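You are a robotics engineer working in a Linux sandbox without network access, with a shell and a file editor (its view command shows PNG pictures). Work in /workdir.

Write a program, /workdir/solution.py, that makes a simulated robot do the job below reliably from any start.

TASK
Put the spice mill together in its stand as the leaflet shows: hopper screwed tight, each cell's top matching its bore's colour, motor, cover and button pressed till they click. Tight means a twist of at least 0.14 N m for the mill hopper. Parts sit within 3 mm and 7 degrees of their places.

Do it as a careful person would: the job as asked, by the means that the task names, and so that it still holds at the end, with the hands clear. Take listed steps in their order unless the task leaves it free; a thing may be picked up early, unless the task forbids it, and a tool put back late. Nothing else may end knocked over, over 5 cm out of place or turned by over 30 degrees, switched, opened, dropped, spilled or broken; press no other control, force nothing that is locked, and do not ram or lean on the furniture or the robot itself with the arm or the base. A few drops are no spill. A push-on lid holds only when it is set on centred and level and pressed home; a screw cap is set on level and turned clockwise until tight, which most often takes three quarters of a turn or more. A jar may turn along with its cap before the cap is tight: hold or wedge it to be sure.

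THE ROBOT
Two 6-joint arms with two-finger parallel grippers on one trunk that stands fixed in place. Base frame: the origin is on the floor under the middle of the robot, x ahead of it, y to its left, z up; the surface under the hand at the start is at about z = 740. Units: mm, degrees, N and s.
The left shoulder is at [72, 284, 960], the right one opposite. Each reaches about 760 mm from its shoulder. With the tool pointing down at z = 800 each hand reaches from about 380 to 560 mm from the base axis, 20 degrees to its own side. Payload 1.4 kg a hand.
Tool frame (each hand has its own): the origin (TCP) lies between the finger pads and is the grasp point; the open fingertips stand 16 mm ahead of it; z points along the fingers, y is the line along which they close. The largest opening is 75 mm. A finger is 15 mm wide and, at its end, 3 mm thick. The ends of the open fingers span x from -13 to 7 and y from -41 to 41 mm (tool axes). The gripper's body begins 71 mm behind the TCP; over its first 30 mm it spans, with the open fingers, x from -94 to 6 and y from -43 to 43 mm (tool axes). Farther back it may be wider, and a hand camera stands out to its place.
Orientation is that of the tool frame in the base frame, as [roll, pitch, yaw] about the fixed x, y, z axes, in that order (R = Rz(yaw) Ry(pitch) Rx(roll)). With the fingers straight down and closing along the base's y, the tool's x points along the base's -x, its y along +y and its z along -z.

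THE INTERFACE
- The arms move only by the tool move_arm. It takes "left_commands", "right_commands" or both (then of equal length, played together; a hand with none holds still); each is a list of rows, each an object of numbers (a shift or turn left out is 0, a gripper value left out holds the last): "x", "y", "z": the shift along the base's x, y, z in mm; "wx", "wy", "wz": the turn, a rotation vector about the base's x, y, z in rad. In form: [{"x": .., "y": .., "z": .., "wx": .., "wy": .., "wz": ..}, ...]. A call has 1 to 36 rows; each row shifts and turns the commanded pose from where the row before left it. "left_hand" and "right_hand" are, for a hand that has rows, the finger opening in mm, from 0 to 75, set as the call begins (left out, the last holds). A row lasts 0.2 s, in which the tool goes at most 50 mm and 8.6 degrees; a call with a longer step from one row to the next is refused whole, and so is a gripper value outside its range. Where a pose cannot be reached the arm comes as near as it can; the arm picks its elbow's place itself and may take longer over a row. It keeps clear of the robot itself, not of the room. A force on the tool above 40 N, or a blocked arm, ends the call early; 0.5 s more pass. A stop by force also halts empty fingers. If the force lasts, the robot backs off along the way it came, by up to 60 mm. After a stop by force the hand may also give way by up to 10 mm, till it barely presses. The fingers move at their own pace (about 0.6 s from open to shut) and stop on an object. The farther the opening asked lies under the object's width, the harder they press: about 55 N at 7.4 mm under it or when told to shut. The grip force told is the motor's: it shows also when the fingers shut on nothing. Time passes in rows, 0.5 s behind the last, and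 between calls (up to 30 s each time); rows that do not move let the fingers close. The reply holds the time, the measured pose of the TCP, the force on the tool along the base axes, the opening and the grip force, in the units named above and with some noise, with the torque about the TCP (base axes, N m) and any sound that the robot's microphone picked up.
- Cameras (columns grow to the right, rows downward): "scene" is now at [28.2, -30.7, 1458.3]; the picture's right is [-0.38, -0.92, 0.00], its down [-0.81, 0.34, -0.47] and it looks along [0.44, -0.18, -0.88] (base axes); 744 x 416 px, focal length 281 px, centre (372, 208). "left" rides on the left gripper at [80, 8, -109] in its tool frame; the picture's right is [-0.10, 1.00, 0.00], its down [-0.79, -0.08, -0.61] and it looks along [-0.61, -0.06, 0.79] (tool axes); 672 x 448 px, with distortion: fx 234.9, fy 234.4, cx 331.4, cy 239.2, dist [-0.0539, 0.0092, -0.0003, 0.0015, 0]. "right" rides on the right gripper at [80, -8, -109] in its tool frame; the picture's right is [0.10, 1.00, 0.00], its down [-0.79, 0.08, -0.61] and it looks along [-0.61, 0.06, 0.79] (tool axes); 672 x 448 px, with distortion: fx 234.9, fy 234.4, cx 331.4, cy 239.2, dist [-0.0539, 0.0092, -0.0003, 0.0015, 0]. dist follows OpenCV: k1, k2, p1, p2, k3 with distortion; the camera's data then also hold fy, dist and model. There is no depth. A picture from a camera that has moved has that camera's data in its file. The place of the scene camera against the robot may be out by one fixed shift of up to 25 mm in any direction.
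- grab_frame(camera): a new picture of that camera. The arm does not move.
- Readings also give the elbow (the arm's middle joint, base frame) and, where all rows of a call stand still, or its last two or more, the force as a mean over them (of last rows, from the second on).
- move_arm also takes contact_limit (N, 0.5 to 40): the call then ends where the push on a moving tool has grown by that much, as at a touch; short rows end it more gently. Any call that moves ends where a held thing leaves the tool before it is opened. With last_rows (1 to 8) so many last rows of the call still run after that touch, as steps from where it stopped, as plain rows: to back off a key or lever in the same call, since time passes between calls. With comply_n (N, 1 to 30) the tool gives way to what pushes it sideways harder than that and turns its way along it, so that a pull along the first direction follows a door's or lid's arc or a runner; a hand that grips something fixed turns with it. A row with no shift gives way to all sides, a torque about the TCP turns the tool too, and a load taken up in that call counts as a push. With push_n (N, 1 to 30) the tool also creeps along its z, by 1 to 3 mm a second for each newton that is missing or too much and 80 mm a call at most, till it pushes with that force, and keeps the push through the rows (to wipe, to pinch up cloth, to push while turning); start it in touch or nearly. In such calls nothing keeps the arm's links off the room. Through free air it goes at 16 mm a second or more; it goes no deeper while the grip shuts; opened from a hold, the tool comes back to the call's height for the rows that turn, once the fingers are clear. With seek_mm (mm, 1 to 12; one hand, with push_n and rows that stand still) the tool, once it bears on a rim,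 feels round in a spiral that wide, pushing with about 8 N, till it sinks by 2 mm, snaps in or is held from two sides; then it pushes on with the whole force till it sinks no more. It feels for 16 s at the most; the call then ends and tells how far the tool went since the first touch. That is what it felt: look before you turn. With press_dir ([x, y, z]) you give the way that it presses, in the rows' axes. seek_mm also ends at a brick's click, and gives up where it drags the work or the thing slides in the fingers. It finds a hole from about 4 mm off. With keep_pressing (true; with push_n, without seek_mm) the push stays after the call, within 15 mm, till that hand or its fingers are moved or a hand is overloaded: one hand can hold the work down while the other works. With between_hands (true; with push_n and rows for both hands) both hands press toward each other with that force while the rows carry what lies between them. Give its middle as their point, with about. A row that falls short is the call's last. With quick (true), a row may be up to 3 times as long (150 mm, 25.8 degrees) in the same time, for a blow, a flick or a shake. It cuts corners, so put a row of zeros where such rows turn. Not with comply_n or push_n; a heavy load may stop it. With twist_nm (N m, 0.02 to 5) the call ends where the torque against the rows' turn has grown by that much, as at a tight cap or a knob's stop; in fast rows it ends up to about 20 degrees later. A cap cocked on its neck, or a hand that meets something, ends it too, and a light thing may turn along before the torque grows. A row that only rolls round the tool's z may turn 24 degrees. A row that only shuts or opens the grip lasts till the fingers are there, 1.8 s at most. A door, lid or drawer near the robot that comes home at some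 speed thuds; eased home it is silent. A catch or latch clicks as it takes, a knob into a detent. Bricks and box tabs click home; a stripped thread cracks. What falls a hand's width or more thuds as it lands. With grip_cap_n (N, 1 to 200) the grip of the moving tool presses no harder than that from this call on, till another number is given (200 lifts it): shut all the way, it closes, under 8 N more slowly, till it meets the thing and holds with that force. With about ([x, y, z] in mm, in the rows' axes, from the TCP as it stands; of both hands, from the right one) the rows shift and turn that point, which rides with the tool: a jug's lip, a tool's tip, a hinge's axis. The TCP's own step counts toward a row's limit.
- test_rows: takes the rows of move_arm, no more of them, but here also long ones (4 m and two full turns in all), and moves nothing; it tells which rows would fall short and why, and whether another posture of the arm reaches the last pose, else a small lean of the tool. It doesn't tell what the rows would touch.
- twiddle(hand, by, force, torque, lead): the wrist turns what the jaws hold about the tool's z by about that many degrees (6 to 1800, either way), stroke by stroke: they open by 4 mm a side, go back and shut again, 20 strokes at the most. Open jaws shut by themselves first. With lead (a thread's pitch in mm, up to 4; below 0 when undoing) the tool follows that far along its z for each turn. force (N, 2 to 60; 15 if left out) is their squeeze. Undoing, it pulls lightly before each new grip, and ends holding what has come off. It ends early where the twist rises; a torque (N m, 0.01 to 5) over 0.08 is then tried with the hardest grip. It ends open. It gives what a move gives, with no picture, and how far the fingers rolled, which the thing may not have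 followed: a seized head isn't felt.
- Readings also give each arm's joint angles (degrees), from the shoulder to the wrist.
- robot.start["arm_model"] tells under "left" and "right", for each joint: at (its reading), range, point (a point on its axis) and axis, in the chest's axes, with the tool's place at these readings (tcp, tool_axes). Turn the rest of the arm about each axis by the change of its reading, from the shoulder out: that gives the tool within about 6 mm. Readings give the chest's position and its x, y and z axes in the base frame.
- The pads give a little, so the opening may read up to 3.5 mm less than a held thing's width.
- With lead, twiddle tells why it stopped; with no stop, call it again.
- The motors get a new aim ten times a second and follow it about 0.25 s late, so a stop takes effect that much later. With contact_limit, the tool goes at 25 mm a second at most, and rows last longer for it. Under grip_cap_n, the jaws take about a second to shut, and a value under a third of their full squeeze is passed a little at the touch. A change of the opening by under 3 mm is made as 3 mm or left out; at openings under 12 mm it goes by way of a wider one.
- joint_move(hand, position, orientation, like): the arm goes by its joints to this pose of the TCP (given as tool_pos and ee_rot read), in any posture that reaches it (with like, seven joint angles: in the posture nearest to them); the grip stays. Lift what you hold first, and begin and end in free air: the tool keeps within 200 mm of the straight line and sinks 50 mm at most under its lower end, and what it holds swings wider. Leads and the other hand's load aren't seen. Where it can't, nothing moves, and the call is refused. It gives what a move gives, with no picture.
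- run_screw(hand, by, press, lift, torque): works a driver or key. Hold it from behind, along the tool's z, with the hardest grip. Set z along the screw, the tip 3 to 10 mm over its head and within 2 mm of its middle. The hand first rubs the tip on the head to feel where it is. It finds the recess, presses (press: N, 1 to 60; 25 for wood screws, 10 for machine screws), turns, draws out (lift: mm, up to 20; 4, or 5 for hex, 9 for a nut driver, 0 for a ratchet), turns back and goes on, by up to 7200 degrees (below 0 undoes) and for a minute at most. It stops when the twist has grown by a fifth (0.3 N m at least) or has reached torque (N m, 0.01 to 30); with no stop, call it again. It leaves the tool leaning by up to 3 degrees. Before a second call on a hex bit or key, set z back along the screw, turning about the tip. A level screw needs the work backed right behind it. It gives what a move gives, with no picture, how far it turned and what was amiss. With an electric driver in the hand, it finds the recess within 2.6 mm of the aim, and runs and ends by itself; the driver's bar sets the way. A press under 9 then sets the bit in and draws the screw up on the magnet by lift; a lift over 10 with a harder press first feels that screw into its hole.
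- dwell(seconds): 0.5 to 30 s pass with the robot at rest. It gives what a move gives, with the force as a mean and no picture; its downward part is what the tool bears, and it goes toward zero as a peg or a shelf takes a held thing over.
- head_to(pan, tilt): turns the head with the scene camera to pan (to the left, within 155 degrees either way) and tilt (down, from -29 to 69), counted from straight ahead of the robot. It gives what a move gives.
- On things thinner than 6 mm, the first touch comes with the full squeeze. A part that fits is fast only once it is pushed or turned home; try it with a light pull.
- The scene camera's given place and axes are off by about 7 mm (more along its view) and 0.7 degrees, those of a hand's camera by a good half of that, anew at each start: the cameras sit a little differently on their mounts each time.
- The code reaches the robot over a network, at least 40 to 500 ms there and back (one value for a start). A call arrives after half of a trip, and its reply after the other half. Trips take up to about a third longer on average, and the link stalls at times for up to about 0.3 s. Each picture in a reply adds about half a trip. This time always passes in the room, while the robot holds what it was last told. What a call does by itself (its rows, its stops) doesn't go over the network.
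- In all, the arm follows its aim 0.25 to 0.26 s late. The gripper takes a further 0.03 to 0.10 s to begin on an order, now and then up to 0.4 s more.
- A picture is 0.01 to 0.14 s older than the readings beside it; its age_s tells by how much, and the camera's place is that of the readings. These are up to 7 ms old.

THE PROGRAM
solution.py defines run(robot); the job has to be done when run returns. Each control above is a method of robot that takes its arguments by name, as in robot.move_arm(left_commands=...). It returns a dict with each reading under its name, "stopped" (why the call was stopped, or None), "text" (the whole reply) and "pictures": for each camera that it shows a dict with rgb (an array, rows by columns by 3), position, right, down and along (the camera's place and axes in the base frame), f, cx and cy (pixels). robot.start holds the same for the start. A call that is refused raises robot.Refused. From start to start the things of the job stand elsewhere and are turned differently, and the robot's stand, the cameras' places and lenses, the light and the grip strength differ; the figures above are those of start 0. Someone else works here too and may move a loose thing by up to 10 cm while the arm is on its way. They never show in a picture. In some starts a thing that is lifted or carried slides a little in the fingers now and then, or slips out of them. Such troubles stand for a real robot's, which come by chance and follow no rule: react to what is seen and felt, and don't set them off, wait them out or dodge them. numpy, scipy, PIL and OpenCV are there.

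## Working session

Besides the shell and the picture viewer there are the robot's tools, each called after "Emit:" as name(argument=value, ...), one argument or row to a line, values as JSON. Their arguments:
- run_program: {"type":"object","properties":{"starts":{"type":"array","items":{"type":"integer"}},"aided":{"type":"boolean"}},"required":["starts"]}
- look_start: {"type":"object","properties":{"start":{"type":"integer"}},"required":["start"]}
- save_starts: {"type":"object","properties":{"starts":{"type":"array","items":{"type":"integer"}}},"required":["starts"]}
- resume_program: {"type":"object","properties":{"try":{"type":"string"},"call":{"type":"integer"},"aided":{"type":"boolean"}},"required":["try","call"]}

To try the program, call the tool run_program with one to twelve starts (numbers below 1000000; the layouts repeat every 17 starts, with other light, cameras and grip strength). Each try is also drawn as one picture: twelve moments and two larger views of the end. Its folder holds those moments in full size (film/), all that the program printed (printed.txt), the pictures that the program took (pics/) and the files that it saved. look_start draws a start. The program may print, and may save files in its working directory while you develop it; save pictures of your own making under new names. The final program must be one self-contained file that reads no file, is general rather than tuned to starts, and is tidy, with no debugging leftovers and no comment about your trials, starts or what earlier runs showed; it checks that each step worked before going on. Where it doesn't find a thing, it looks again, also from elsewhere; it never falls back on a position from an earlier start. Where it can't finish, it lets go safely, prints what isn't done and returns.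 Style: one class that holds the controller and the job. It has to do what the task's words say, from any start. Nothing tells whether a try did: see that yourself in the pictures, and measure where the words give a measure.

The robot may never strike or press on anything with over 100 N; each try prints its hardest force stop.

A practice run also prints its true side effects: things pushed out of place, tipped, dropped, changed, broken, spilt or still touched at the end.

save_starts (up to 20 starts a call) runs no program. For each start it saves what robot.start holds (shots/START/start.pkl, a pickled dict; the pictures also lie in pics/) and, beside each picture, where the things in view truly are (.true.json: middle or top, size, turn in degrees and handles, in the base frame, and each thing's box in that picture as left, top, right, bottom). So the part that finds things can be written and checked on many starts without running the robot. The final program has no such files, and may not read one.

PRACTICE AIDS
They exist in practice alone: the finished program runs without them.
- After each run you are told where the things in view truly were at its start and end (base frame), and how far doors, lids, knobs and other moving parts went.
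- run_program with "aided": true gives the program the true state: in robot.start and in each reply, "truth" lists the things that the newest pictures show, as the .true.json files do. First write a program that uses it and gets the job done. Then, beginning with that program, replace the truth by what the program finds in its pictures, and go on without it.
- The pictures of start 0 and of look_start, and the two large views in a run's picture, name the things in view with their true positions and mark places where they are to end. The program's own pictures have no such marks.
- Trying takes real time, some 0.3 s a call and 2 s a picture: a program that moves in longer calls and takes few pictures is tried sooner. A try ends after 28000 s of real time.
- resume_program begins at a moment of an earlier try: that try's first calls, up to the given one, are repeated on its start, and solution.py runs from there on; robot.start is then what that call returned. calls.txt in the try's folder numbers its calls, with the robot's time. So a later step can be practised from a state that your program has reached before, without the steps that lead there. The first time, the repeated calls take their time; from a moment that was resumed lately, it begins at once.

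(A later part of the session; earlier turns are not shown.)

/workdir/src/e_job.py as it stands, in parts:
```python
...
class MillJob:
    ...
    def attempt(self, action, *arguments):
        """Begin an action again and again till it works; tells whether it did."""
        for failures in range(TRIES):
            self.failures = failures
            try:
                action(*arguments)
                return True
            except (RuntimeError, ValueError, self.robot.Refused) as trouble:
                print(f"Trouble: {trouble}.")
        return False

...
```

Emit:
run_program(
  starts=[58,64,66,67,68,69,71,72,73,74,75,76],
  aided=true,
)

```text
start 58: the program ran to its end; ended at 1082 s after 576 calls; force stops 0; side effects: none; picture: runs/051_start58/film.png
truly, at the start (base frame, mm): mill stand middle [309.0, -106.0, 751.0], turned 19.0 degrees; mill foot middle [408.0, 201.0, 762.0], turned 124.0 degrees; grinding cone middle [614.0, 122.0, 773.0], turned 110.0 degrees; battery cell middle [446.0, -29.0, 755.0], turned -70.0 degrees; battery cell middle [457.0, -61.0, 755.0], turned -70.0 degrees; battery cell middle [469.0, -92.0, 755.0], turned -70.0 degrees; battery cell middle [481.0, -124.0, 755.0], turned -70.0 degrees; mill hopper middle [579.0, -54.0, 760.0], turned -105.0 degrees; motor unit middle [588.0, 32.0, 769.0], turned 97.0 degrees; mill cover middle [646.0, -241.0, 765.0], turned -22.0 degrees; mill button middle [552.0, -165.0, 747.0], turned -61.0 degrees; cell rest middle [463.0, -76.0, 747.0], turned -70.0 degrees; whipping paddle middle [480.0, -385.0, 769.0], turned -75.0 degrees; drive spindle middle [450.0, -483.0, 777.0], turned -90.0 degrees
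truly, at the end (base frame, mm): mill stand middle [324.0, 60.0, 751.0], turned 25.0 degrees; mill foot middle [324.0, 60.0, 770.0], turned 67.0 degrees; mill hopper middle [324.0, 60.0, 804.0], turned 49.0 degrees; motor unit middle [324.0, 60.0, 846.0], turned 95.0 degrees; mill cover middle [324.0, 60.0, 869.0], turned -101.0 degrees; mill button middle [324.0, 60.0, 909.0], turned -26.0 degrees; drive spindle middle [450.0, -483.0, 777.0], turned -90.0 degrees; food pusher middle [450.0, -619.0, 767.0], turned -90.0 degrees; paddle knob middle [450.0, -550.0, 748.0], turned 180.0 degrees
built 11

start 64: the program ran to its end; ended at 1153 s after 585 calls; force stops 0; side effects: none; picture: runs/051_start64/film.png
truly, at the start (base frame, mm): mill stand middle [568.0, 47.0, 751.0], turned -78.0 degrees; mill foot middle [582.0, 258.0, 762.0], turned 116.0 degrees; grinding cone middle [473.0, 157.0, 773.0], turned -72.0 degrees; battery cell middle [462.0, -70.0, 755.0], turned -95.0 degrees; battery cell middle [460.0, -104.0, 755.0], turned -95.0 degrees; battery cell middle [457.0, -138.0, 755.0], turned -95.0 degrees; battery cell middle [454.0, -172.0, 755.0], turned -95.0 degrees; mill hopper middle [379.0, 196.0, 760.0], turned 131.0 degrees; motor unit middle [691.0, 32.0, 769.0], turned 151.0 degrees; mill cover middle [611.0, -127.0, 765.0], turned 15.0 degrees; mill button middle [343.0, 47.0, 747.0], turned -1.0 degrees; cell rest middle [458.0, -121.0, 747.0], turned -95.0 degrees; whipping paddle middle [480.0, -385.0, 769.0], turned -75.0 degrees; drive spindle middle [450.0, -483.0, 777.0], turned -90.0 degrees; processor lid middle [650.0, -365.0, 765.0], turned 180.0 degrees; paddle knob middle [450.0, -550.0, 748.0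], turned 180.0 degrees
truly, at the end (base frame, mm): mill stand middle [303.0, -54.0, 751.0], turned 174.0 degrees; mill foot middle [303.0, -54.0, 770.0], turned 33.0 degrees; grinding cone middle [303.0, -54.0, 793.0], turned -145.0 degrees; mill hopper middle [303.0, -54.0, 804.0], turned -113.0 degrees; motor unit middle [303.0, -54.0, 846.0], turned 102.0 degrees; mill cover middle [303.0, -54.0, 869.0], turned -131.0 degrees; mill button middle [303.0, -54.0, 909.0], turned -24.0 degrees; drive spindle middle [450.0, -483.0, 777.0], turned -90.0 degrees; food pusher middle [450.0, -619.0, 767.0], turned -90.0 degrees; paddle knob middle [450.0, -550.0, 748.0], turned 180.0 degrees
built 11

start 66: the program ran to its end; ended at 1334 s after 622 calls; force stops 0; side effects: none; picture: runs/051_start66/film.png
truly, at the start (base frame, mm): mill stand middle [599.0, 17.0, 751.0], turned 24.0 degrees; mill foot middle [358.0, 119.0, 762.0], turned -8.0 degrees; grinding cone middle [404.0, -98.0, 773.0], turned 178.0 degrees; battery cell middle [481.0, 38.0, 755.0], turned -91.0 degrees; battery cell middle [480.0, 4.0, 755.0], turned -91.0 degrees; battery cell middle [480.0, -30.0, 755.0], turned -91.0 degrees; battery cell middle [479.0, -64.0, 755.0], turned -91.0 degrees; mill hopper middle [613.0, 186.0, 760.0], turned 139.0 degrees; motor unit middle [484.0, -195.0, 769.0], turned 114.0 degrees; mill cover middle [633.0, -220.0, 765.0], turned -24.0 degrees; mill button middle [427.0, -277.0, 747.0], turned -108.0 degrees; whipping paddle middle [480.0, -385.0, 769.0], turned -75.0 degrees; cell rest middle [480.0, -13.0, 747.0], turned -91.0 degrees; drive spindle middle [450.0, -483.0, 777.0], turned -90.0 degrees; processor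 lid middle [650.0, -365.0, 765.0], turned 180.0 degrees; paddle knob middle [450.0, -550.0, 748.0], turned 180.0 degrees
truly, at the end (base frame, mm): mill stand middle [302.0, -23.0, 751.0], turned 10.0 degrees; mill foot middle [301.0, -23.0, 770.0], turned -49.0 degrees; grinding cone middle [302.0, -22.0, 793.0], turned 167.0 degrees; mill hopper middle [301.0, -23.0, 804.0], turned -131.0 degrees; motor unit middle [301.0, -23.0, 846.0], turned -176.0 degrees; mill cover middle [301.0, -23.0, 869.0], turned -102.0 degrees; mill button middle [301.0, -23.0, 909.0], turned -99.0 degrees; drive spindle middle [450.0, -483.0, 777.0], turned -90.0 degrees; food pusher middle [450.0, -619.0, 767.0], turned -90.0 degrees; paddle knob middle [450.0, -550.0, 748.0], turned 180.0 degrees
built 11

start 67: the program ran to its end; ended at 1305 s after 608 calls; force stops 0; side effects: none; picture: runs/051_start67/film.png
truly, at the start (base frame, mm): mill stand middle [390.0, 84.0, 751.0], turned -112.0 degrees; mill foot middle [593.0, -15.0, 762.0], turned 179.0 degrees; grinding cone middle [564.0, 186.0, 773.0], turned -58.0 degrees; battery cell middle [361.0, -46.0, 755.0], turned -61.0 degrees; battery cell middle [377.0, -76.0, 755.0], turned -61.0 degrees; battery cell middle [394.0, -105.0, 755.0], turned -61.0 degrees; battery cell middle [411.0, -135.0, 755.0], turned -61.0 degrees; mill hopper middle [551.0, 78.0, 760.0], turned -129.0 degrees; motor unit middle [663.0, -134.0, 769.0], turned -47.0 degrees; mill cover middle [658.0, 152.0, 765.0], turned -11.0 degrees; mill button middle [667.0, 0.0, 747.0], turned -96.0 degrees; cell rest middle [386.0, -91.0, 747.0], turned -61.0 degrees; whipping paddle middle [480.0, -385.0, 769.0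], turned -75.0 degrees; drive spindle middle [450.0, -483.0, 777.0], turned -90.0 degrees
truly, at the end (base frame, mm): mill stand middle [341.0, 95.0, 751.0], turned -149.0 degrees; mill foot middle [340.0, 95.0, 770.0], turned 151.0 degrees; grinding cone middle [340.0, 95.0, 793.0], turned -156.0 degrees; mill hopper middle [340.0, 95.0, 804.0], turned 54.0 degrees; motor unit middle [340.0, 95.0, 846.0], turned 165.0 degrees; mill cover middle [340.0, 95.0, 869.0], turned -29.0 degrees; mill button middle [340.0, 95.0, 909.0], turned -89.0 degrees; drive spindle middle [450.0, -483.0, 777.0], turned -90.0 degrees; food pusher middle [450.0, -619.0, 767.0], turned -90.0 degrees; paddle knob middle [450.0, -550.0, 748.0], turned 180.0 degrees
built 11

start 68: the program ran to its end; ended at 1700 s after 957 calls; force stops 0; side effects: none; picture: runs/051_start68/film.png
truly, at the start (base frame, mm): mill stand middle [375.0, -142.0, 751.0], turned 112.0 degrees; mill foot middle [668.0, -267.0, 762.0], turned 116.0 degrees; grinding cone middle [421.0, -452.0, 773.0], turned 97.0 degrees; battery cell middle [259.0, -291.0, 755.0], turned -104.0 degrees; battery cell middle [251.0, -324.0, 755.0], turned -104.0 degrees; battery cell middle [243.0, -357.0, 755.0], turned -104.0 degrees; battery cell middle [235.0, -390.0, 755.0], turned -104.0 degrees; mill hopper middle [397.0, -377.0, 760.0], turned 115.0 degrees; motor unit middle [538.0, -232.0, 769.0], turned -101.0 degrees; mill cover middle [326.0, -532.0, 765.0], turned -109.0 degrees; mill button middle [409.0, -586.0, 747.0], turned -30.0 degrees; cell rest middle [247.0, -341.0, 747.0], turned -104.0 degrees; whipping paddle middle [103.0, -576.0, 769.0], turned -120.0 degrees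; processor lid middle [237.0, -682.0, 765.0], turned 135.0 degrees; spice mill leaflet middle [649.0, -538.0, 873.0], turned -134.0 degrees; drive spindle middle [12.0, -624.0, 777.0], turned -135.0 degrees
truly, at the end (base frame, mm): mill stand middle [339.0, -73.0, 751.0], turned 113.0 degrees; mill foot middle [487.0, -321.0, 762.0], turned -84.0 degrees; grinding cone middle [421.0, -452.0, 773.0], turned 97.0 degrees; battery cell middle [259.0, -291.0, 755.0], turned -104.0 degrees; battery cell middle [251.0, -324.0, 755.0], turned -104.0 degrees; battery cell middle [243.0, -357.0, 755.0], turned -104.0 degrees; battery cell middle [235.0, -390.0, 755.0], turned -104.0 degrees; mill hopper middle [397.0, -377.0, 760.0], turned 115.0 degrees; motor unit middle [538.0, -232.0, 769.0], turned -101.0 degrees; mill cover middle [326.0, -532.0, 765.0], turned -109.0 degrees; mill button middle [409.0, -586.0, 747.0], turned -30.0 degrees; whipping paddle middle [103.0, -576.0, 769.0], turned -120.0 degrees; drive spindle middle [12.0, -624.0, 777.0], turned -135.0 degrees; processor base middle [38.0, -775.0, 807.0], turned -135.0 degrees; processor lid middle [237.0, -682.0, 765.0], turned 135.0 degrees; paddle knob middle [-35.0, -672.0, 748.0], turned 135.0 degrees
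built 1

start 69: the program ran to its end; ended at 1152 s after 592 calls; force stops 0; side effects: none; picture: runs/051_start69/film.png
truly, at the start (base frame, mm): mill stand middle [522.0, 139.0, 751.0], turned -87.0 degrees; mill foot middle [633.0, 14.0, 762.0], turned -2.0 degrees; grinding cone middle [502.0, 270.0, 773.0], turned 55.0 degrees; battery cell middle [473.0, -12.0, 755.0], turned -96.0 degrees; battery cell middle [470.0, -45.0, 755.0], turned -96.0 degrees; battery cell middle [467.0, -79.0, 755.0], turned -96.0 degrees; battery cell middle [463.0, -113.0, 755.0], turned -96.0 degrees; mill hopper middle [370.0, -64.0, 760.0], turned 130.0 degrees; motor unit middle [559.0, -66.0, 769.0], turned 151.0 degrees; mill cover middle [630.0, 190.0, 765.0], turned -82.0 degrees; mill button middle [400.0, 147.0, 747.0], turned 8.0 degrees; drive spindle middle [450.0, -433.0, 777.0], turned -90.0 degrees; paddle knob middle [450.0, -500.0, 748.0], turned 180.0 degrees; food pusher middle [450.0, -569.0, 767.0], turned -90.0 degrees; whipping paddle middle [480.0, -335.0, 769.0], turned -75.0 degrees; processor base middle [575.0, -521.0, 807.0], turned -90.0 degrees
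truly, at the end (base frame, mm): mill stand middle [323.0, 60.0, 751.0], turned -118.0 degrees; mill foot middle [323.0, 60.0, 770.0], turned -23.0 degrees; mill hopper middle [323.0, 60.0, 804.0], turned -48.0 degrees; motor unit middle [323.0, 60.0, 846.0], turned 166.0 degrees; mill cover middle [323.0, 60.0, 869.0], turned 150.0 degrees; mill button middle [323.0, 60.0, 909.0], turned 9.0 degrees; food pusher middle [450.0, -569.0, 767.0], turned -90.0 degrees; drive spindle middle [450.0, -433.0, 777.0], turned -90.0 degrees; paddle knob middle [450.0, -500.0, 748.0], turned 180.0 degrees
built 11

start 71: the program ran to its end; ended at 1049 s after 554 calls; force stops 0; side effects: none; picture: runs/051_start71/film.png
truly, at the start (base frame, mm): mill stand middle [615.0, 106.0, 751.0], turned -17.0 degrees; mill foot middle [597.0, -120.0, 762.0], turned -29.0 degrees; grinding cone middle [331.0, 270.0, 773.0], turned 163.0 degrees; battery cell middle [492.0, 16.0, 755.0], turned -95.0 degrees; battery cell middle [489.0, -18.0, 755.0], turned -95.0 degrees; battery cell middle [486.0, -52.0, 755.0], turned -95.0 degrees; battery cell middle [483.0, -86.0, 755.0], turned -95.0 degrees; mill hopper middle [541.0, 228.0, 760.0], turned 3.0 degrees; motor unit middle [355.0, 185.0, 769.0], turned 57.0 degrees; mill cover middle [354.0, -65.0, 765.0], turned 165.0 degrees; mill button middle [497.0, 110.0, 747.0], turned 0.0 degrees; drive spindle middle [450.0, -383.0, 777.0], turned -90.0 degrees; food pusher middle [450.0, -519.0, 767.0], turned -90.0 degrees; paddle knob middle [450.0, -450.0, 748.0], turned 180.0 degrees; whipping paddle middle [480.0, -285.0, 769.0], turned -75.0 degrees; processor base middle [575.0, -471.0, 807.0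], turned -90.0 degrees
truly, at the end (base frame, mm): mill stand middle [315.0, 73.0, 751.0], turned -31.0 degrees; mill foot middle [315.0, 73.0, 770.0], turned -25.0 degrees; mill hopper middle [315.0, 73.0, 804.0], turned 157.0 degrees; motor unit middle [315.0, 73.0, 846.0], turned 49.0 degrees; mill cover middle [315.0, 73.0, 869.0], turned -156.0 degrees; mill button middle [315.0, 73.0, 909.0], turned -28.0 degrees; food pusher middle [450.0, -519.0, 767.0], turned -90.0 degrees; paddle knob middle [450.0, -450.0, 748.0], turned 180.0 degrees; drive spindle middle [450.0, -383.0, 777.0], turned -90.0 degrees
built 11

start 72: the program ran to its end; ended at 1055 s after 552 calls; force stops 0; side effects: none; picture: runs/051_start72/film.png
truly, at the start (base frame, mm): mill stand middle [588.0, 339.0, 751.0], turned 92.0 degrees; mill foot middle [640.0, 151.0, 762.0], turned -152.0 degrees; grinding cone middle [428.0, 331.0, 773.0], turned -102.0 degrees; battery cell middle [393.0, 142.0, 755.0], turned -66.0 degrees; battery cell middle [407.0, 111.0, 755.0], turned -66.0 degrees; battery cell middle [422.0, 80.0, 755.0], turned -66.0 degrees; battery cell middle [436.0, 49.0, 755.0], turned -66.0 degrees; mill hopper middle [582.0, 64.0, 760.0], turned 133.0 degrees; motor unit middle [540.0, 186.0, 769.0], turned 100.0 degrees; mill cover middle [571.0, -50.0, 765.0], turned -151.0 degrees; mill button middle [488.0, 301.0, 747.0], turned 110.0 degrees; drive spindle middle [450.0, -383.0, 777.0], turned -90.0 degrees; paddle knob middle [450.0, -450.0, 748.0], turned 180.0 degrees; whipping paddle middle [480.0, -285.0, 769.0], turned -75.0 degrees; food pusher middle [450.0, -519.0, 767.0], turned -90.0 degrees; cell rest middle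 [414.0, 95.0, 747.0], turned -66.0 degrees
truly, at the end (base frame, mm): mill stand middle [320.0, -51.0, 751.0], turned 72.0 degrees; mill foot middle [319.0, -50.0, 770.0], turned 103.0 degrees; grinding cone middle [320.0, -50.0, 793.0], turned -168.0 degrees; mill hopper middle [319.0, -50.0, 804.0], turned -132.0 degrees; motor unit middle [319.0, -50.0, 846.0], turned 46.0 degrees; mill cover middle [319.0, -50.0, 869.0], turned -146.0 degrees; mill button middle [319.0, -50.0, 909.0], turned 51.0 degrees; food pusher middle [450.0, -519.0, 767.0], turned -90.0 degrees; paddle knob middle [450.0, -450.0, 748.0], turned 180.0 degrees; drive spindle middle [450.0, -383.0, 777.0], turned -90.0 degrees
built 11

start 73: the program ran to its end; ended at 1055 s after 560 calls; force stops 0; side effects: none; picture: runs/051_start73/film.png
truly, at the start (base frame, mm): mill stand middle [533.0, 283.0, 751.0], turned 14.0 degrees; mill foot middle [638.0, 102.0, 762.0], turned 137.0 degrees; grinding cone middle [597.0, -10.0, 773.0], turned -45.0 degrees; battery cell middle [451.0, 83.0, 755.0], turned -105.0 degrees; battery cell middle [443.0, 50.0, 755.0], turned -105.0 degrees; battery cell middle [434.0, 17.0, 755.0], turned -105.0 degrees; battery cell middle [425.0, -16.0, 755.0], turned -105.0 degrees; mill hopper middle [308.0, 130.0, 760.0], turned -58.0 degrees; motor unit middle [547.0, 66.0, 769.0], turned 69.0 degrees; mill cover middle [586.0, -189.0, 765.0], turned 92.0 degrees; mill button middle [490.0, 162.0, 747.0], turned -164.0 degrees; cell rest middle [438.0, 34.0, 747.0], turned -105.0 degrees; whipping paddle middle [530.0, -335.0, 769.0], turned -75.0 degrees; drive spindle middle [500.0, -433.0, 777.0], turned -90.0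 degrees
truly, at the end (base frame, mm): mill stand middle [321.0, -69.0, 751.0], turned -7.0 degrees; mill foot middle [321.0, -69.0, 770.0], turned 36.0 degrees; grinding cone middle [321.0, -69.0, 793.0], turned -61.0 degrees; mill hopper middle [321.0, -69.0, 804.0], turned 60.0 degrees; motor unit middle [321.0, -69.0, 846.0], turned 36.0 degrees; mill cover middle [321.0, -69.0, 869.0], turned -170.0 degrees; mill button middle [321.0, -69.0, 909.0], turned -174.0 degrees
built 11

start 74: the program ran to its end; ended at 1077 s after 537 calls; force stops 0; side effects: none; picture: runs/051_start74/film.png
truly, at the start (base frame, mm): mill stand middle [332.0, 222.0, 751.0], turned -40.0 degrees; mill foot middle [642.0, 315.0, 762.0], turned 17.0 degrees; grinding cone middle [630.0, 104.0, 773.0], turned -98.0 degrees; battery cell middle [410.0, 84.0, 755.0], turned -117.0 degrees; battery cell middle [394.0, 54.0, 755.0], turned -117.0 degrees; battery cell middle [379.0, 24.0, 755.0], turned -117.0 degrees; battery cell middle [364.0, -7.0, 755.0], turned -117.0 degrees; mill hopper middle [610.0, 167.0, 760.0], turned 13.0 degrees; motor unit middle [540.0, -78.0, 769.0], turned 133.0 degrees; mill cover middle [561.0, 11.0, 765.0], turned 58.0 degrees; mill button middle [509.0, -184.0, 747.0], turned 9.0 degrees; cell rest middle [387.0, 39.0, 747.0], turned -117.0 degrees; whipping paddle middle [480.0, -285.0, 769.0], turned -75.0 degrees; drive spindle middle [450.0, -383.0, 777.0], turned -90.0 degrees
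truly, at the end (base frame, mm): mill stand middle [364.0, -117.0, 751.0], turned -96.0 degrees; mill foot middle [364.0, -118.0, 770.0], turned -55.0 degrees; grinding cone middle [364.0, -118.0, 793.0], turned -144.0 degrees; mill hopper middle [364.0, -118.0, 804.0], turned 99.0 degrees; motor unit middle [364.0, -118.0, 846.0], turned 147.0 degrees; mill cover middle [364.0, -118.0, 869.0], turned 116.0 degrees; mill button middle [364.0, -118.0, 909.0], turned 30.0 degrees; food pusher middle [450.0, -519.0, 767.0], turned -90.0 degrees; paddle knob middle [450.0, -450.0, 748.0], turned 180.0 degrees; drive spindle middle [450.0, -383.0, 777.0], turned -90.0 degrees
built 11

start 75: the program ran to its end; ended at 1381 s after 601 calls; force stops 0; side effects: none; picture: runs/051_start75/film.png
truly, at the start (base frame, mm): mill stand middle [309.0, -106.0, 751.0], turned 19.0 degrees; mill foot middle [408.0, 201.0, 762.0], turned 124.0 degrees; grinding cone middle [614.0, 122.0, 773.0], turned 110.0 degrees; battery cell middle [446.0, -29.0, 755.0], turned -70.0 degrees; battery cell middle [457.0, -61.0, 755.0], turned -70.0 degrees; battery cell middle [469.0, -92.0, 755.0], turned -70.0 degrees; battery cell middle [481.0, -124.0, 755.0], turned -70.0 degrees; mill hopper middle [579.0, -54.0, 760.0], turned -105.0 degrees; motor unit middle [588.0, 32.0, 769.0], turned 97.0 degrees; mill cover middle [646.0, -241.0, 765.0], turned -22.0 degrees; mill button middle [552.0, -165.0, 747.0], turned -61.0 degrees; cell rest middle [463.0, -76.0, 747.0], turned -70.0 degrees; whipping paddle middle [480.0, -385.0, 769.0], turned -75.0 degrees; drive spindle middle [450.0, -483.0, 777.0], turned -90.0 degrees; paddle knob middle [450.0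, -550.0, 748.0], turned 180.0 degrees; processor lid middle [650.0, -365.0, 765.0], turned 180.0 degrees
truly, at the end (base frame, mm): mill stand middle [323.0, 40.0, 751.0], turned 7.0 degrees; mill foot middle [323.0, 40.0, 770.0], turned 74.0 degrees; mill hopper middle [323.0, 40.0, 804.0], turned 65.0 degrees; motor unit middle [323.0, 40.0, 846.0], turned 94.0 degrees; mill cover middle [323.0, 40.0, 869.0], turned -132.0 degrees; mill button middle [323.0, 40.0, 909.0], turned -34.0 degrees; food pusher middle [450.0, -619.0, 767.0], turned -90.0 degrees; drive spindle middle [450.0, -483.0, 777.0], turned -90.0 degrees; paddle knob middle [450.0, -550.0, 748.0], turned 180.0 degrees
built 11

start 76: the program ran to its end; ended at 1002 s after 523 calls; force stops 0; side effects: none; picture: runs/051_start76/film.png
truly, at the start (base frame, mm): mill stand middle [363.0, 201.0, 751.0], turned 122.0 degrees; mill foot middle [519.0, 206.0, 762.0], turned 144.0 degrees; grinding cone middle [617.0, 202.0, 773.0], turned -53.0 degrees; battery cell middle [468.0, -7.0, 755.0], turned -93.0 degrees; battery cell middle [466.0, -41.0, 755.0], turned -93.0 degrees; battery cell middle [464.0, -75.0, 755.0], turned -93.0 degrees; battery cell middle [462.0, -109.0, 755.0], turned -93.0 degrees; mill hopper middle [567.0, 293.0, 760.0], turned 115.0 degrees; motor unit middle [556.0, 24.0, 769.0], turned -50.0 degrees; mill cover middle [572.0, -81.0, 765.0], turned 105.0 degrees; mill button middle [305.0, 6.0, 747.0], turned -170.0 degrees; drive spindle middle [450.0, -433.0, 777.0], turned -90.0 degrees; paddle knob middle [450.0, -500.0, 748.0], turned 180.0 degrees; food pusher middle [450.0, -569.0, 767.0], turned -90.0 degrees; whipping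 paddle middle [480.0, -335.0, 769.0], turned -75.0 degrees; cell rest middle [465.0, -58.0, 747.0], turned -93.0 degrees
truly, at the end (base frame, mm): mill stand middle [360.0, 113.0, 751.0], turned 127.0 degrees; mill foot middle [359.0, 114.0, 770.0], turned 96.0 degrees; mill hopper middle [359.0, 114.0, 804.0], turned -76.0 degrees; motor unit middle [359.0, 114.0, 846.0], turned -75.0 degrees; mill cover middle [359.0, 114.0, 869.0], turned -139.0 degrees; mill button middle [359.0, 114.0, 909.0], turned -131.0 degrees; food pusher middle [450.0, -569.0, 767.0], turned -90.0 degrees; drive spindle middle [450.0, -433.0, 777.0], turned -90.0 degrees; paddle knob middle [450.0, -500.0, 748.0], turned 180.0 degrees
built 11
```

```bash
cd /workdir; for d in runs/051_*; do echo "== $d: $(grep PRINT $d/log.txt | sed 's/PRINT //; s/Trouble: //' | uniq -c | tr -s ' ' | tr '\n' '|' | cut -c1-500)"; done; grep -E "STEP|plan |load |COMPARE|SINK|PRINT|DETECT|locate.*foot" runs/051_start68/log.txt | sed -E 's/ +/ /g; s/ real.*//; s/err \[.*//' | cut -c1-200 | head -60
```

```text
== runs/051_start58:  1 The mill is put together.|
== runs/051_start64:  1 the stand is not where it seemed to be.| 1 The mill is put together.|
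== runs/051_start66:  1 no free way for the left arm.| 3 the cell slipped out of the fingers.| 1 The mill is put together.|
== runs/051_start67:  1 the motor slipped out of the fingers.| 1 The mill is put together.|
== runs/051_start68:  1 the stand slipped out of the fingers.| 5 the foot can't be held as it has to be.| 1 the foot is not quite where it seemed to be.| 1 the foot slipped out of the fingers.| 7 the foot can't be held as it has to be.| 1 Not done: foot, cone, hopper, motor, cell0, cell1, cell2, cell3, cover, button|
== runs/051_start69:  1 The mill is put together.|
== runs/051_start71:  1 no free way for the left arm.| 1 The mill is put together.|
== runs/051_start72:  1 The mill is put together.|
== runs/051_start73:  1 The mill is put together.|
== runs/051_start74:  1 the foot is not where it seemed to be.| 1 The mill is put together.|
== runs/051_start75:  2 the stand slipped out of the fingers.| 1 no free way for the left arm.| 1 The mill is put together.|
== runs/051_start76:  1 The mill is put together.|
STEP stand_0
 DETECT 133s scene lost [] stand [ 381. -147.] [ 6.3 -5.3 0. ]; foot [ 677. -274.] [ 8.6 -6.9 0. ]; cone [ 426. -461.] [ 4.7 -8.8 -0. ]; hopper [ 404. -387.] [ 7. -10.4 0. ]; motor [ 544. -239.] [ 6.4
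 plan stand right pitch 30 yaw 20 3.4s
 plan stand right pitch 20 yaw 50 3.6s
 load stand m 0.55 (0.28 0.55) change [-3.6 0.5 -2.6 6.5 -0.2 -2.4] axis [-4.3 4.8 56.9] truth [ 365. -145. 808.] t7 y114.0 est-truth [4.4 1.5 1.4]
PRINT Trouble: the stand slipped out of the fingers.
STEP stand_20
 DETECT 1s scene lost [] stand [336. -69.] [-3.1 4.2 0. ]
STEP foot_31
 plan foot right pitch 38 yaw 10 0.1s
 locate right ['foot'] m 0.49 moved [-7.1 -3.2 -0. ] axis [-0. 0.2 57.3] truth [ 668. -267. 762.] t0 y116.0 est-truth [ 8.4 -2.8 -0. ] 
 plan foot right pitch 38 yaw 10 0.2s
 locate right ['foot'] m 0.52 moved [-0.3 -0. 0.1] axis [ 0. 0.3 57.3] truth [ 668. -267. 762.] t0 y116.0 est-truth [ 8.1 -2.8 0.1] 
 load foot m 0.57 (0.56 0.57) change [-2.2 -0.1 1.9 0.1 -0.3 -0.1] axis [ 0.3 0.5 57.3] truth [ 652. -270. 814.] t0 y116.0 est-truth [10.3 -1.4 0.7]
 plan foot right pitch 10 yaw 10 0.2s
 locate right ['foot'] m 0.49 moved [-2.2 0.4 -0. ] axis [ 0. 0.1 57.3] truth [ 531. -344. 762.] t0 y100.0 est-truth [ 8. -2.2 -0. ] 
 plan foot right pitch 10 yaw 20 0.4s
 locate right ['foot'] m 0.47 moved [ 0. 0.1 -0. ] axis [-0. 0.1 57.3] truth [ 531. -344. 762.] t0 y100.0 est-truth [ 8. -2.1 -0. ] 
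 load foot m 0.52 (0.52 0.52) change [-0.4 0.1 0.3 -0.1 -0.3 0. ] axis [ 0.1 0.1 57.3] truth [ 526. -344. 818.] t0 y100.0 est-truth [ 9.5 -3.9 0.3]
 plan foot right pitch 10 yaw -30 0.1s
 locate right ['foot'] m 0.47 moved [-1. -1.2 0. ] axis [ 0. 0.1 57.3] truth [ 531. -347. 762.] t0 y101.0 est-truth [ 8.5 -4.3 0. ] 
 plan foot right pitch 10 yaw 10 0.1s
 locate right ['foot'] m 0.47 moved [ 0.1 0.5 -0. ] axis [ 0.1 0.1 57.3] truth [ 531. -347. 762.] t0 y101.0 est-truth [ 8.6 -3.8 -0. ] 
 load foot m 0.55 (0.55 0.54) change [-1. 0.1 0.5 -0. -0.6 0. ] axis [-0.6 -0.3 57.3] truth [ 526. -347. 818.] t0 y101.0 est-truth [ 9.5 -3.2 0.2]
 plan foot right pitch 10 yaw 10 0.2s
 locate right ['foot'] m 0.47 moved [-0.1 -0. -0. ] axis [-0. 0. 57.3] truth [ 531. -347. 762.] t0 y74.0 est-truth [ 8.8 -3.7 -0. ] 
 plan foot right pitch 10 yaw -10 0.6s
 locate right ['foot'] m 0.50 moved [-0.2 -0.6 -0. ] axis [ 0. -0. 57.3] truth [ 531. -347. 762.] t0 y74.0 est-truth [ 8.6 -4.2 -0.1] 
 load foot m 0.57 (0.57 0.57) change [-0.2 0.2 0.5 -0.1 -0.4 0. ] axis [-0.3 -0.2 57.3] truth [ 529. -348. 815.] t0 y74.0 est-truth [ 8.8 -4.4 1. ]
PRINT Trouble: the foot can't be held as it has to be.
STEP foot_101
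 DETECT 0s scene lost [] foot [ 517. -349.] [ 5.9 -3.7 0. ]
 plan foot right pitch 10 yaw -20 0.4s
 locate right ['foot'] m 0.47 moved [ 3. -0.4 -0. ] axis [ 0.1 0. 57.3] truth [ 511. -345. 762.] t0 y69.0 est-truth [ 8.9 -4.1 -0. ] 
 plan foot right pitch 10 yaw 30 0.2s
 locate right ['foot'] m 0.47 moved [-0.2 0.9 0. ] axis [ 0.1 0. 57.3] truth [ 511. -345. 762.] t0 y69.0 est-truth [ 8.7 -3.3 0. ] 
 load foot m 0.52 (0.52 0.52) change [-0.2 0.1 0.8 0.2 -0.6 -0. ] axis [-0.3 -0. 57.3] truth [ 507. -345. 819.] t0 y69.0 est-truth [ 8.9 -4. 0.5]
 plan foot right pitch 0 yaw 50 0.3s
 locate right ['foot'] m 0.48 moved [-2. 0.9 0. ] axis [-0. -0. 57.3] truth [ 510. -365. 762.] t0 y29.0 est-truth [ 8.2 -4.1 0. ] 
 plan foot right pitch 10 yaw -40 0.2s
 locate right ['foot'] m 0.48 moved [ 0.6 -1.2 -0.1] axis [ 0. -0. 57.3] truth [ 510. -365. 762.] t0 y29.0 est-truth [ 8.8 -5.3 -0. ] 
 load foot m 0.58 (0.58 0.58) change [-1.6 0.1 -0.4 -0.4 -0.5 0.1] axis [-0.3 0. 57.3] truth [ 506. -365. 818.] t0 y29.0 est-truth [ 9.1 -4.3 0.2]
 plan foot right pitch 0 yaw 60 0.6s
 locate right ['foot'] m 0.48 moved [-1.2 1.4 0.1] axis [-0.1 0. 57.3] truth [ 510. -347. 762.] t0 y61.0 est-truth [ 8.3 -2.9 0.1] 
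 plan foot right pitch 10 yaw 20 0.2s
 locate right ['foot'] m 0.46 moved [ 0.4 0.2 -0.1] axis [-0.1 0. 57.3] truth [ 510. -347. 762.] t0 y61.0 est-truth [ 8.7 -2.7 0. ] 
 load foot m 0.51 (0.51 0.51) change [-2.3 0.2 -1. 0. -0.6 -0. ] axis [-0.4 -0. 57.3] truth [ 508. -346. 821.] t0 y61.0 est-truth [10. -3.3 0.1]
 plan foot right pitch 10 yaw -20 0.5s
 locate right ['foot'] m 0.46 moved [-0.3 -0.5 0. ] axis [ 0. 0. 57.3] truth [ 511. -347. 762.] t0 y31.0 est-truth [ 8.6 -4.3 0. ] 
 plan foot right pitch 20 yaw 10 0.3s
 locate right ['foot'] m 0.49 moved [ 0. 1. -0.1] axis [ 0.1 0. 57.3] truth [ 511. -347. 762.] t0 y31.0 est-truth [ 8.6 -3.2 -0.1] 
 load foot m 0.52 (0.52 0.52) change [-1.1 0.2 1.3 -0.1 -0.5 0. ] axis [-0.2 -0.1 57.3] truth [ 503. -345. 815.] t0 y31.0 est-truth [ 9.8 -5.5 -0.5]
PRINT Trouble: the foot can't be held as it has to be.
STEP foot_174
 plan foot right pitch 10 yaw -0 0.2s
 locate right ['foot'] m 0.48 moved [-0.5 0.4 0. ] axis [ 0. 0. 57.3] truth [ 511. -345. 762.] t0 y-4.0 est-truth [ 8.9 -5.6 0. ] 
 plan foot right pitch 10 yaw 40 0.3s
 locate right ['foot'] m 0.47 moved [-0.4 0.9 0. ] axis [-0. 0.1 57.3] truth [ 511. -345. 762.] t0 y-4.0 est-truth [ 8.5 -4.7 0. ] 
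 load foot m 0.54 (0.54 0.54) change [ 0.1 0.2 0.3 0.1 -0.6 -0. ] axis [-0.4 -0.2 57.3] truth [ 506. -346. 817.] t0 y-4.0 est-truth [ 9.3 -6. 0.6]
 plan foot right pitch 10 yaw -30 0.2s
```

View /workdir/runs/051_start68/film.png

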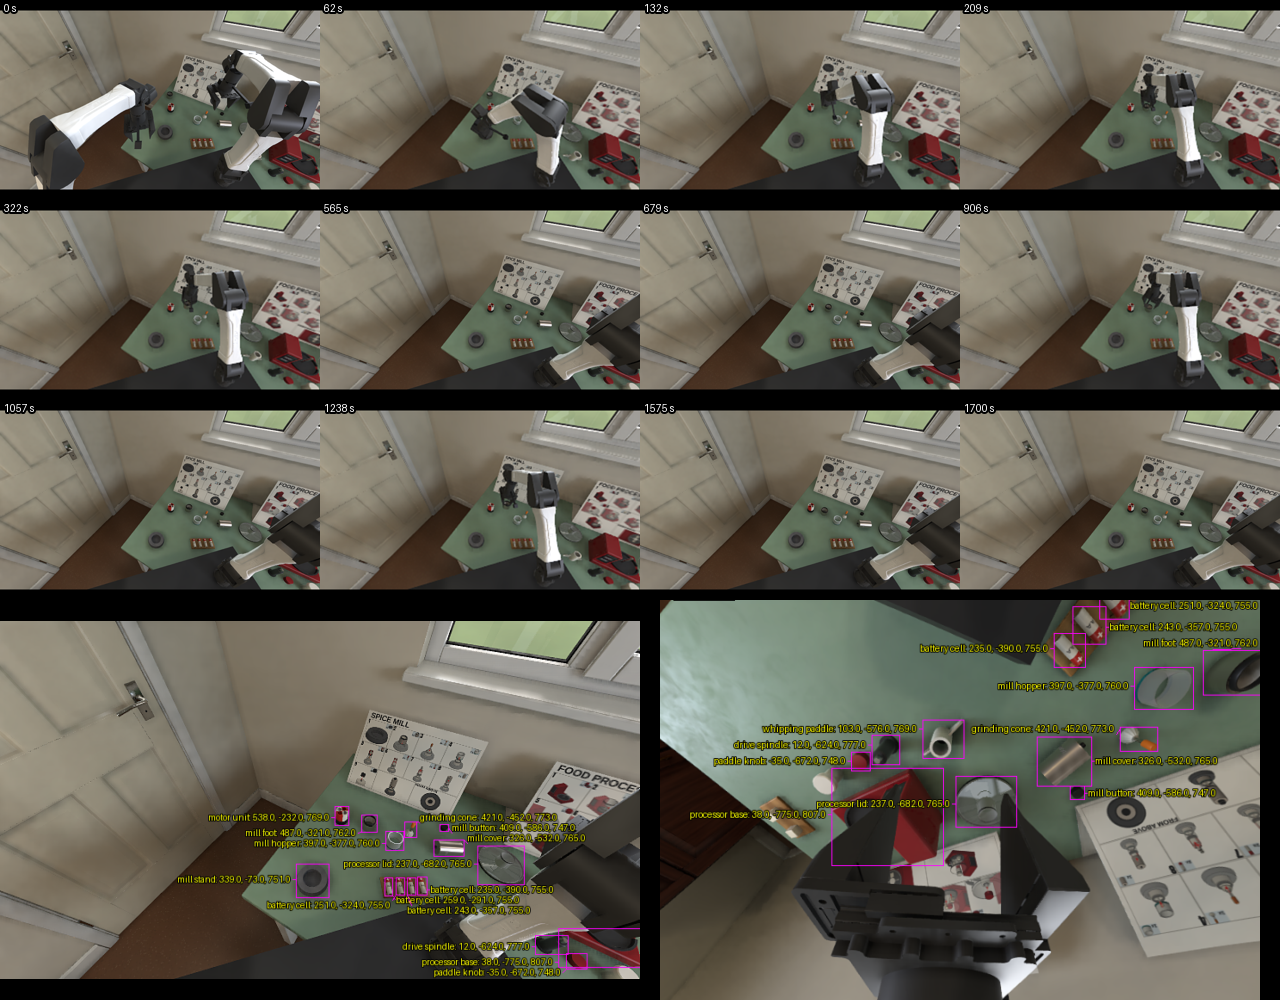

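```bash
cd /workdir; ls runs/051_start68 | head -50; grep PRINT runs/051_start68/log.txt | head -40; wc -l src/*
```

```text
calls.txt
film
film.png
log.txt
p001.pkl
p003.pkl
p004.pkl
p005.pkl
p007.pkl
p009.pkl
p010.pkl
p012.pkl
p013.pkl
p014.pkl
p015.pkl
p016.pkl
p017.pkl
p018.pkl
p019.pkl
p020.pkl
p021.pkl
p022.pkl
p023.pkl
p025.pkl
p026.pkl
p027.pkl
p028.pkl
p029.pkl
p030.pkl
p031.pkl
p032.pkl
p033.pkl
p034.pkl
p035.pkl
p036.pkl
p038.pkl
p039.pkl
p040.pkl
p041.pkl
p042.pkl
p043.pkl
p044.pkl
p045.pkl
p046.pkl
p047.pkl
p048.pkl
p049.pkl
p051.pkl
p052.pkl
p053.pkl
PRINT Trouble: the stand slipped out of the fingers.
PRINT Trouble: the foot can't be held as it has to be.
PRINT Trouble: the foot can't be held as it has to be.
PRINT Trouble: the foot can't be held as it has to be.
PRINT Trouble: the foot can't be held as it has to be.
PRINT Trouble: the foot can't be held as it has to be.
PRINT Trouble: the foot is not quite where it seemed to be.
PRINT Trouble: the foot slipped out of the fingers.
PRINT Trouble: the foot can't be held as it has to be.
PRINT Trouble: the foot can't be held as it has to be.
PRINT Trouble: the foot can't be held as it has to be.
PRINT Trouble: the foot can't be held as it has to be.
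PRINT Trouble: the foot can't be held as it has to be.
PRINT Trouble: the foot can't be held as it has to be.
PRINT Trouble: the foot can't be held as it has to be.
PRINT Not done: foot, cone, hopper, motor, cell0, cell1, cell2, cell3, cover, button
   154 src/a_geo.py
   346 src/b_vis.py
   276 src/c_find.py
   147 src/d_plan.py
  1028 src/e_job.py
     4 src/f_run.txt
  1955 total
```

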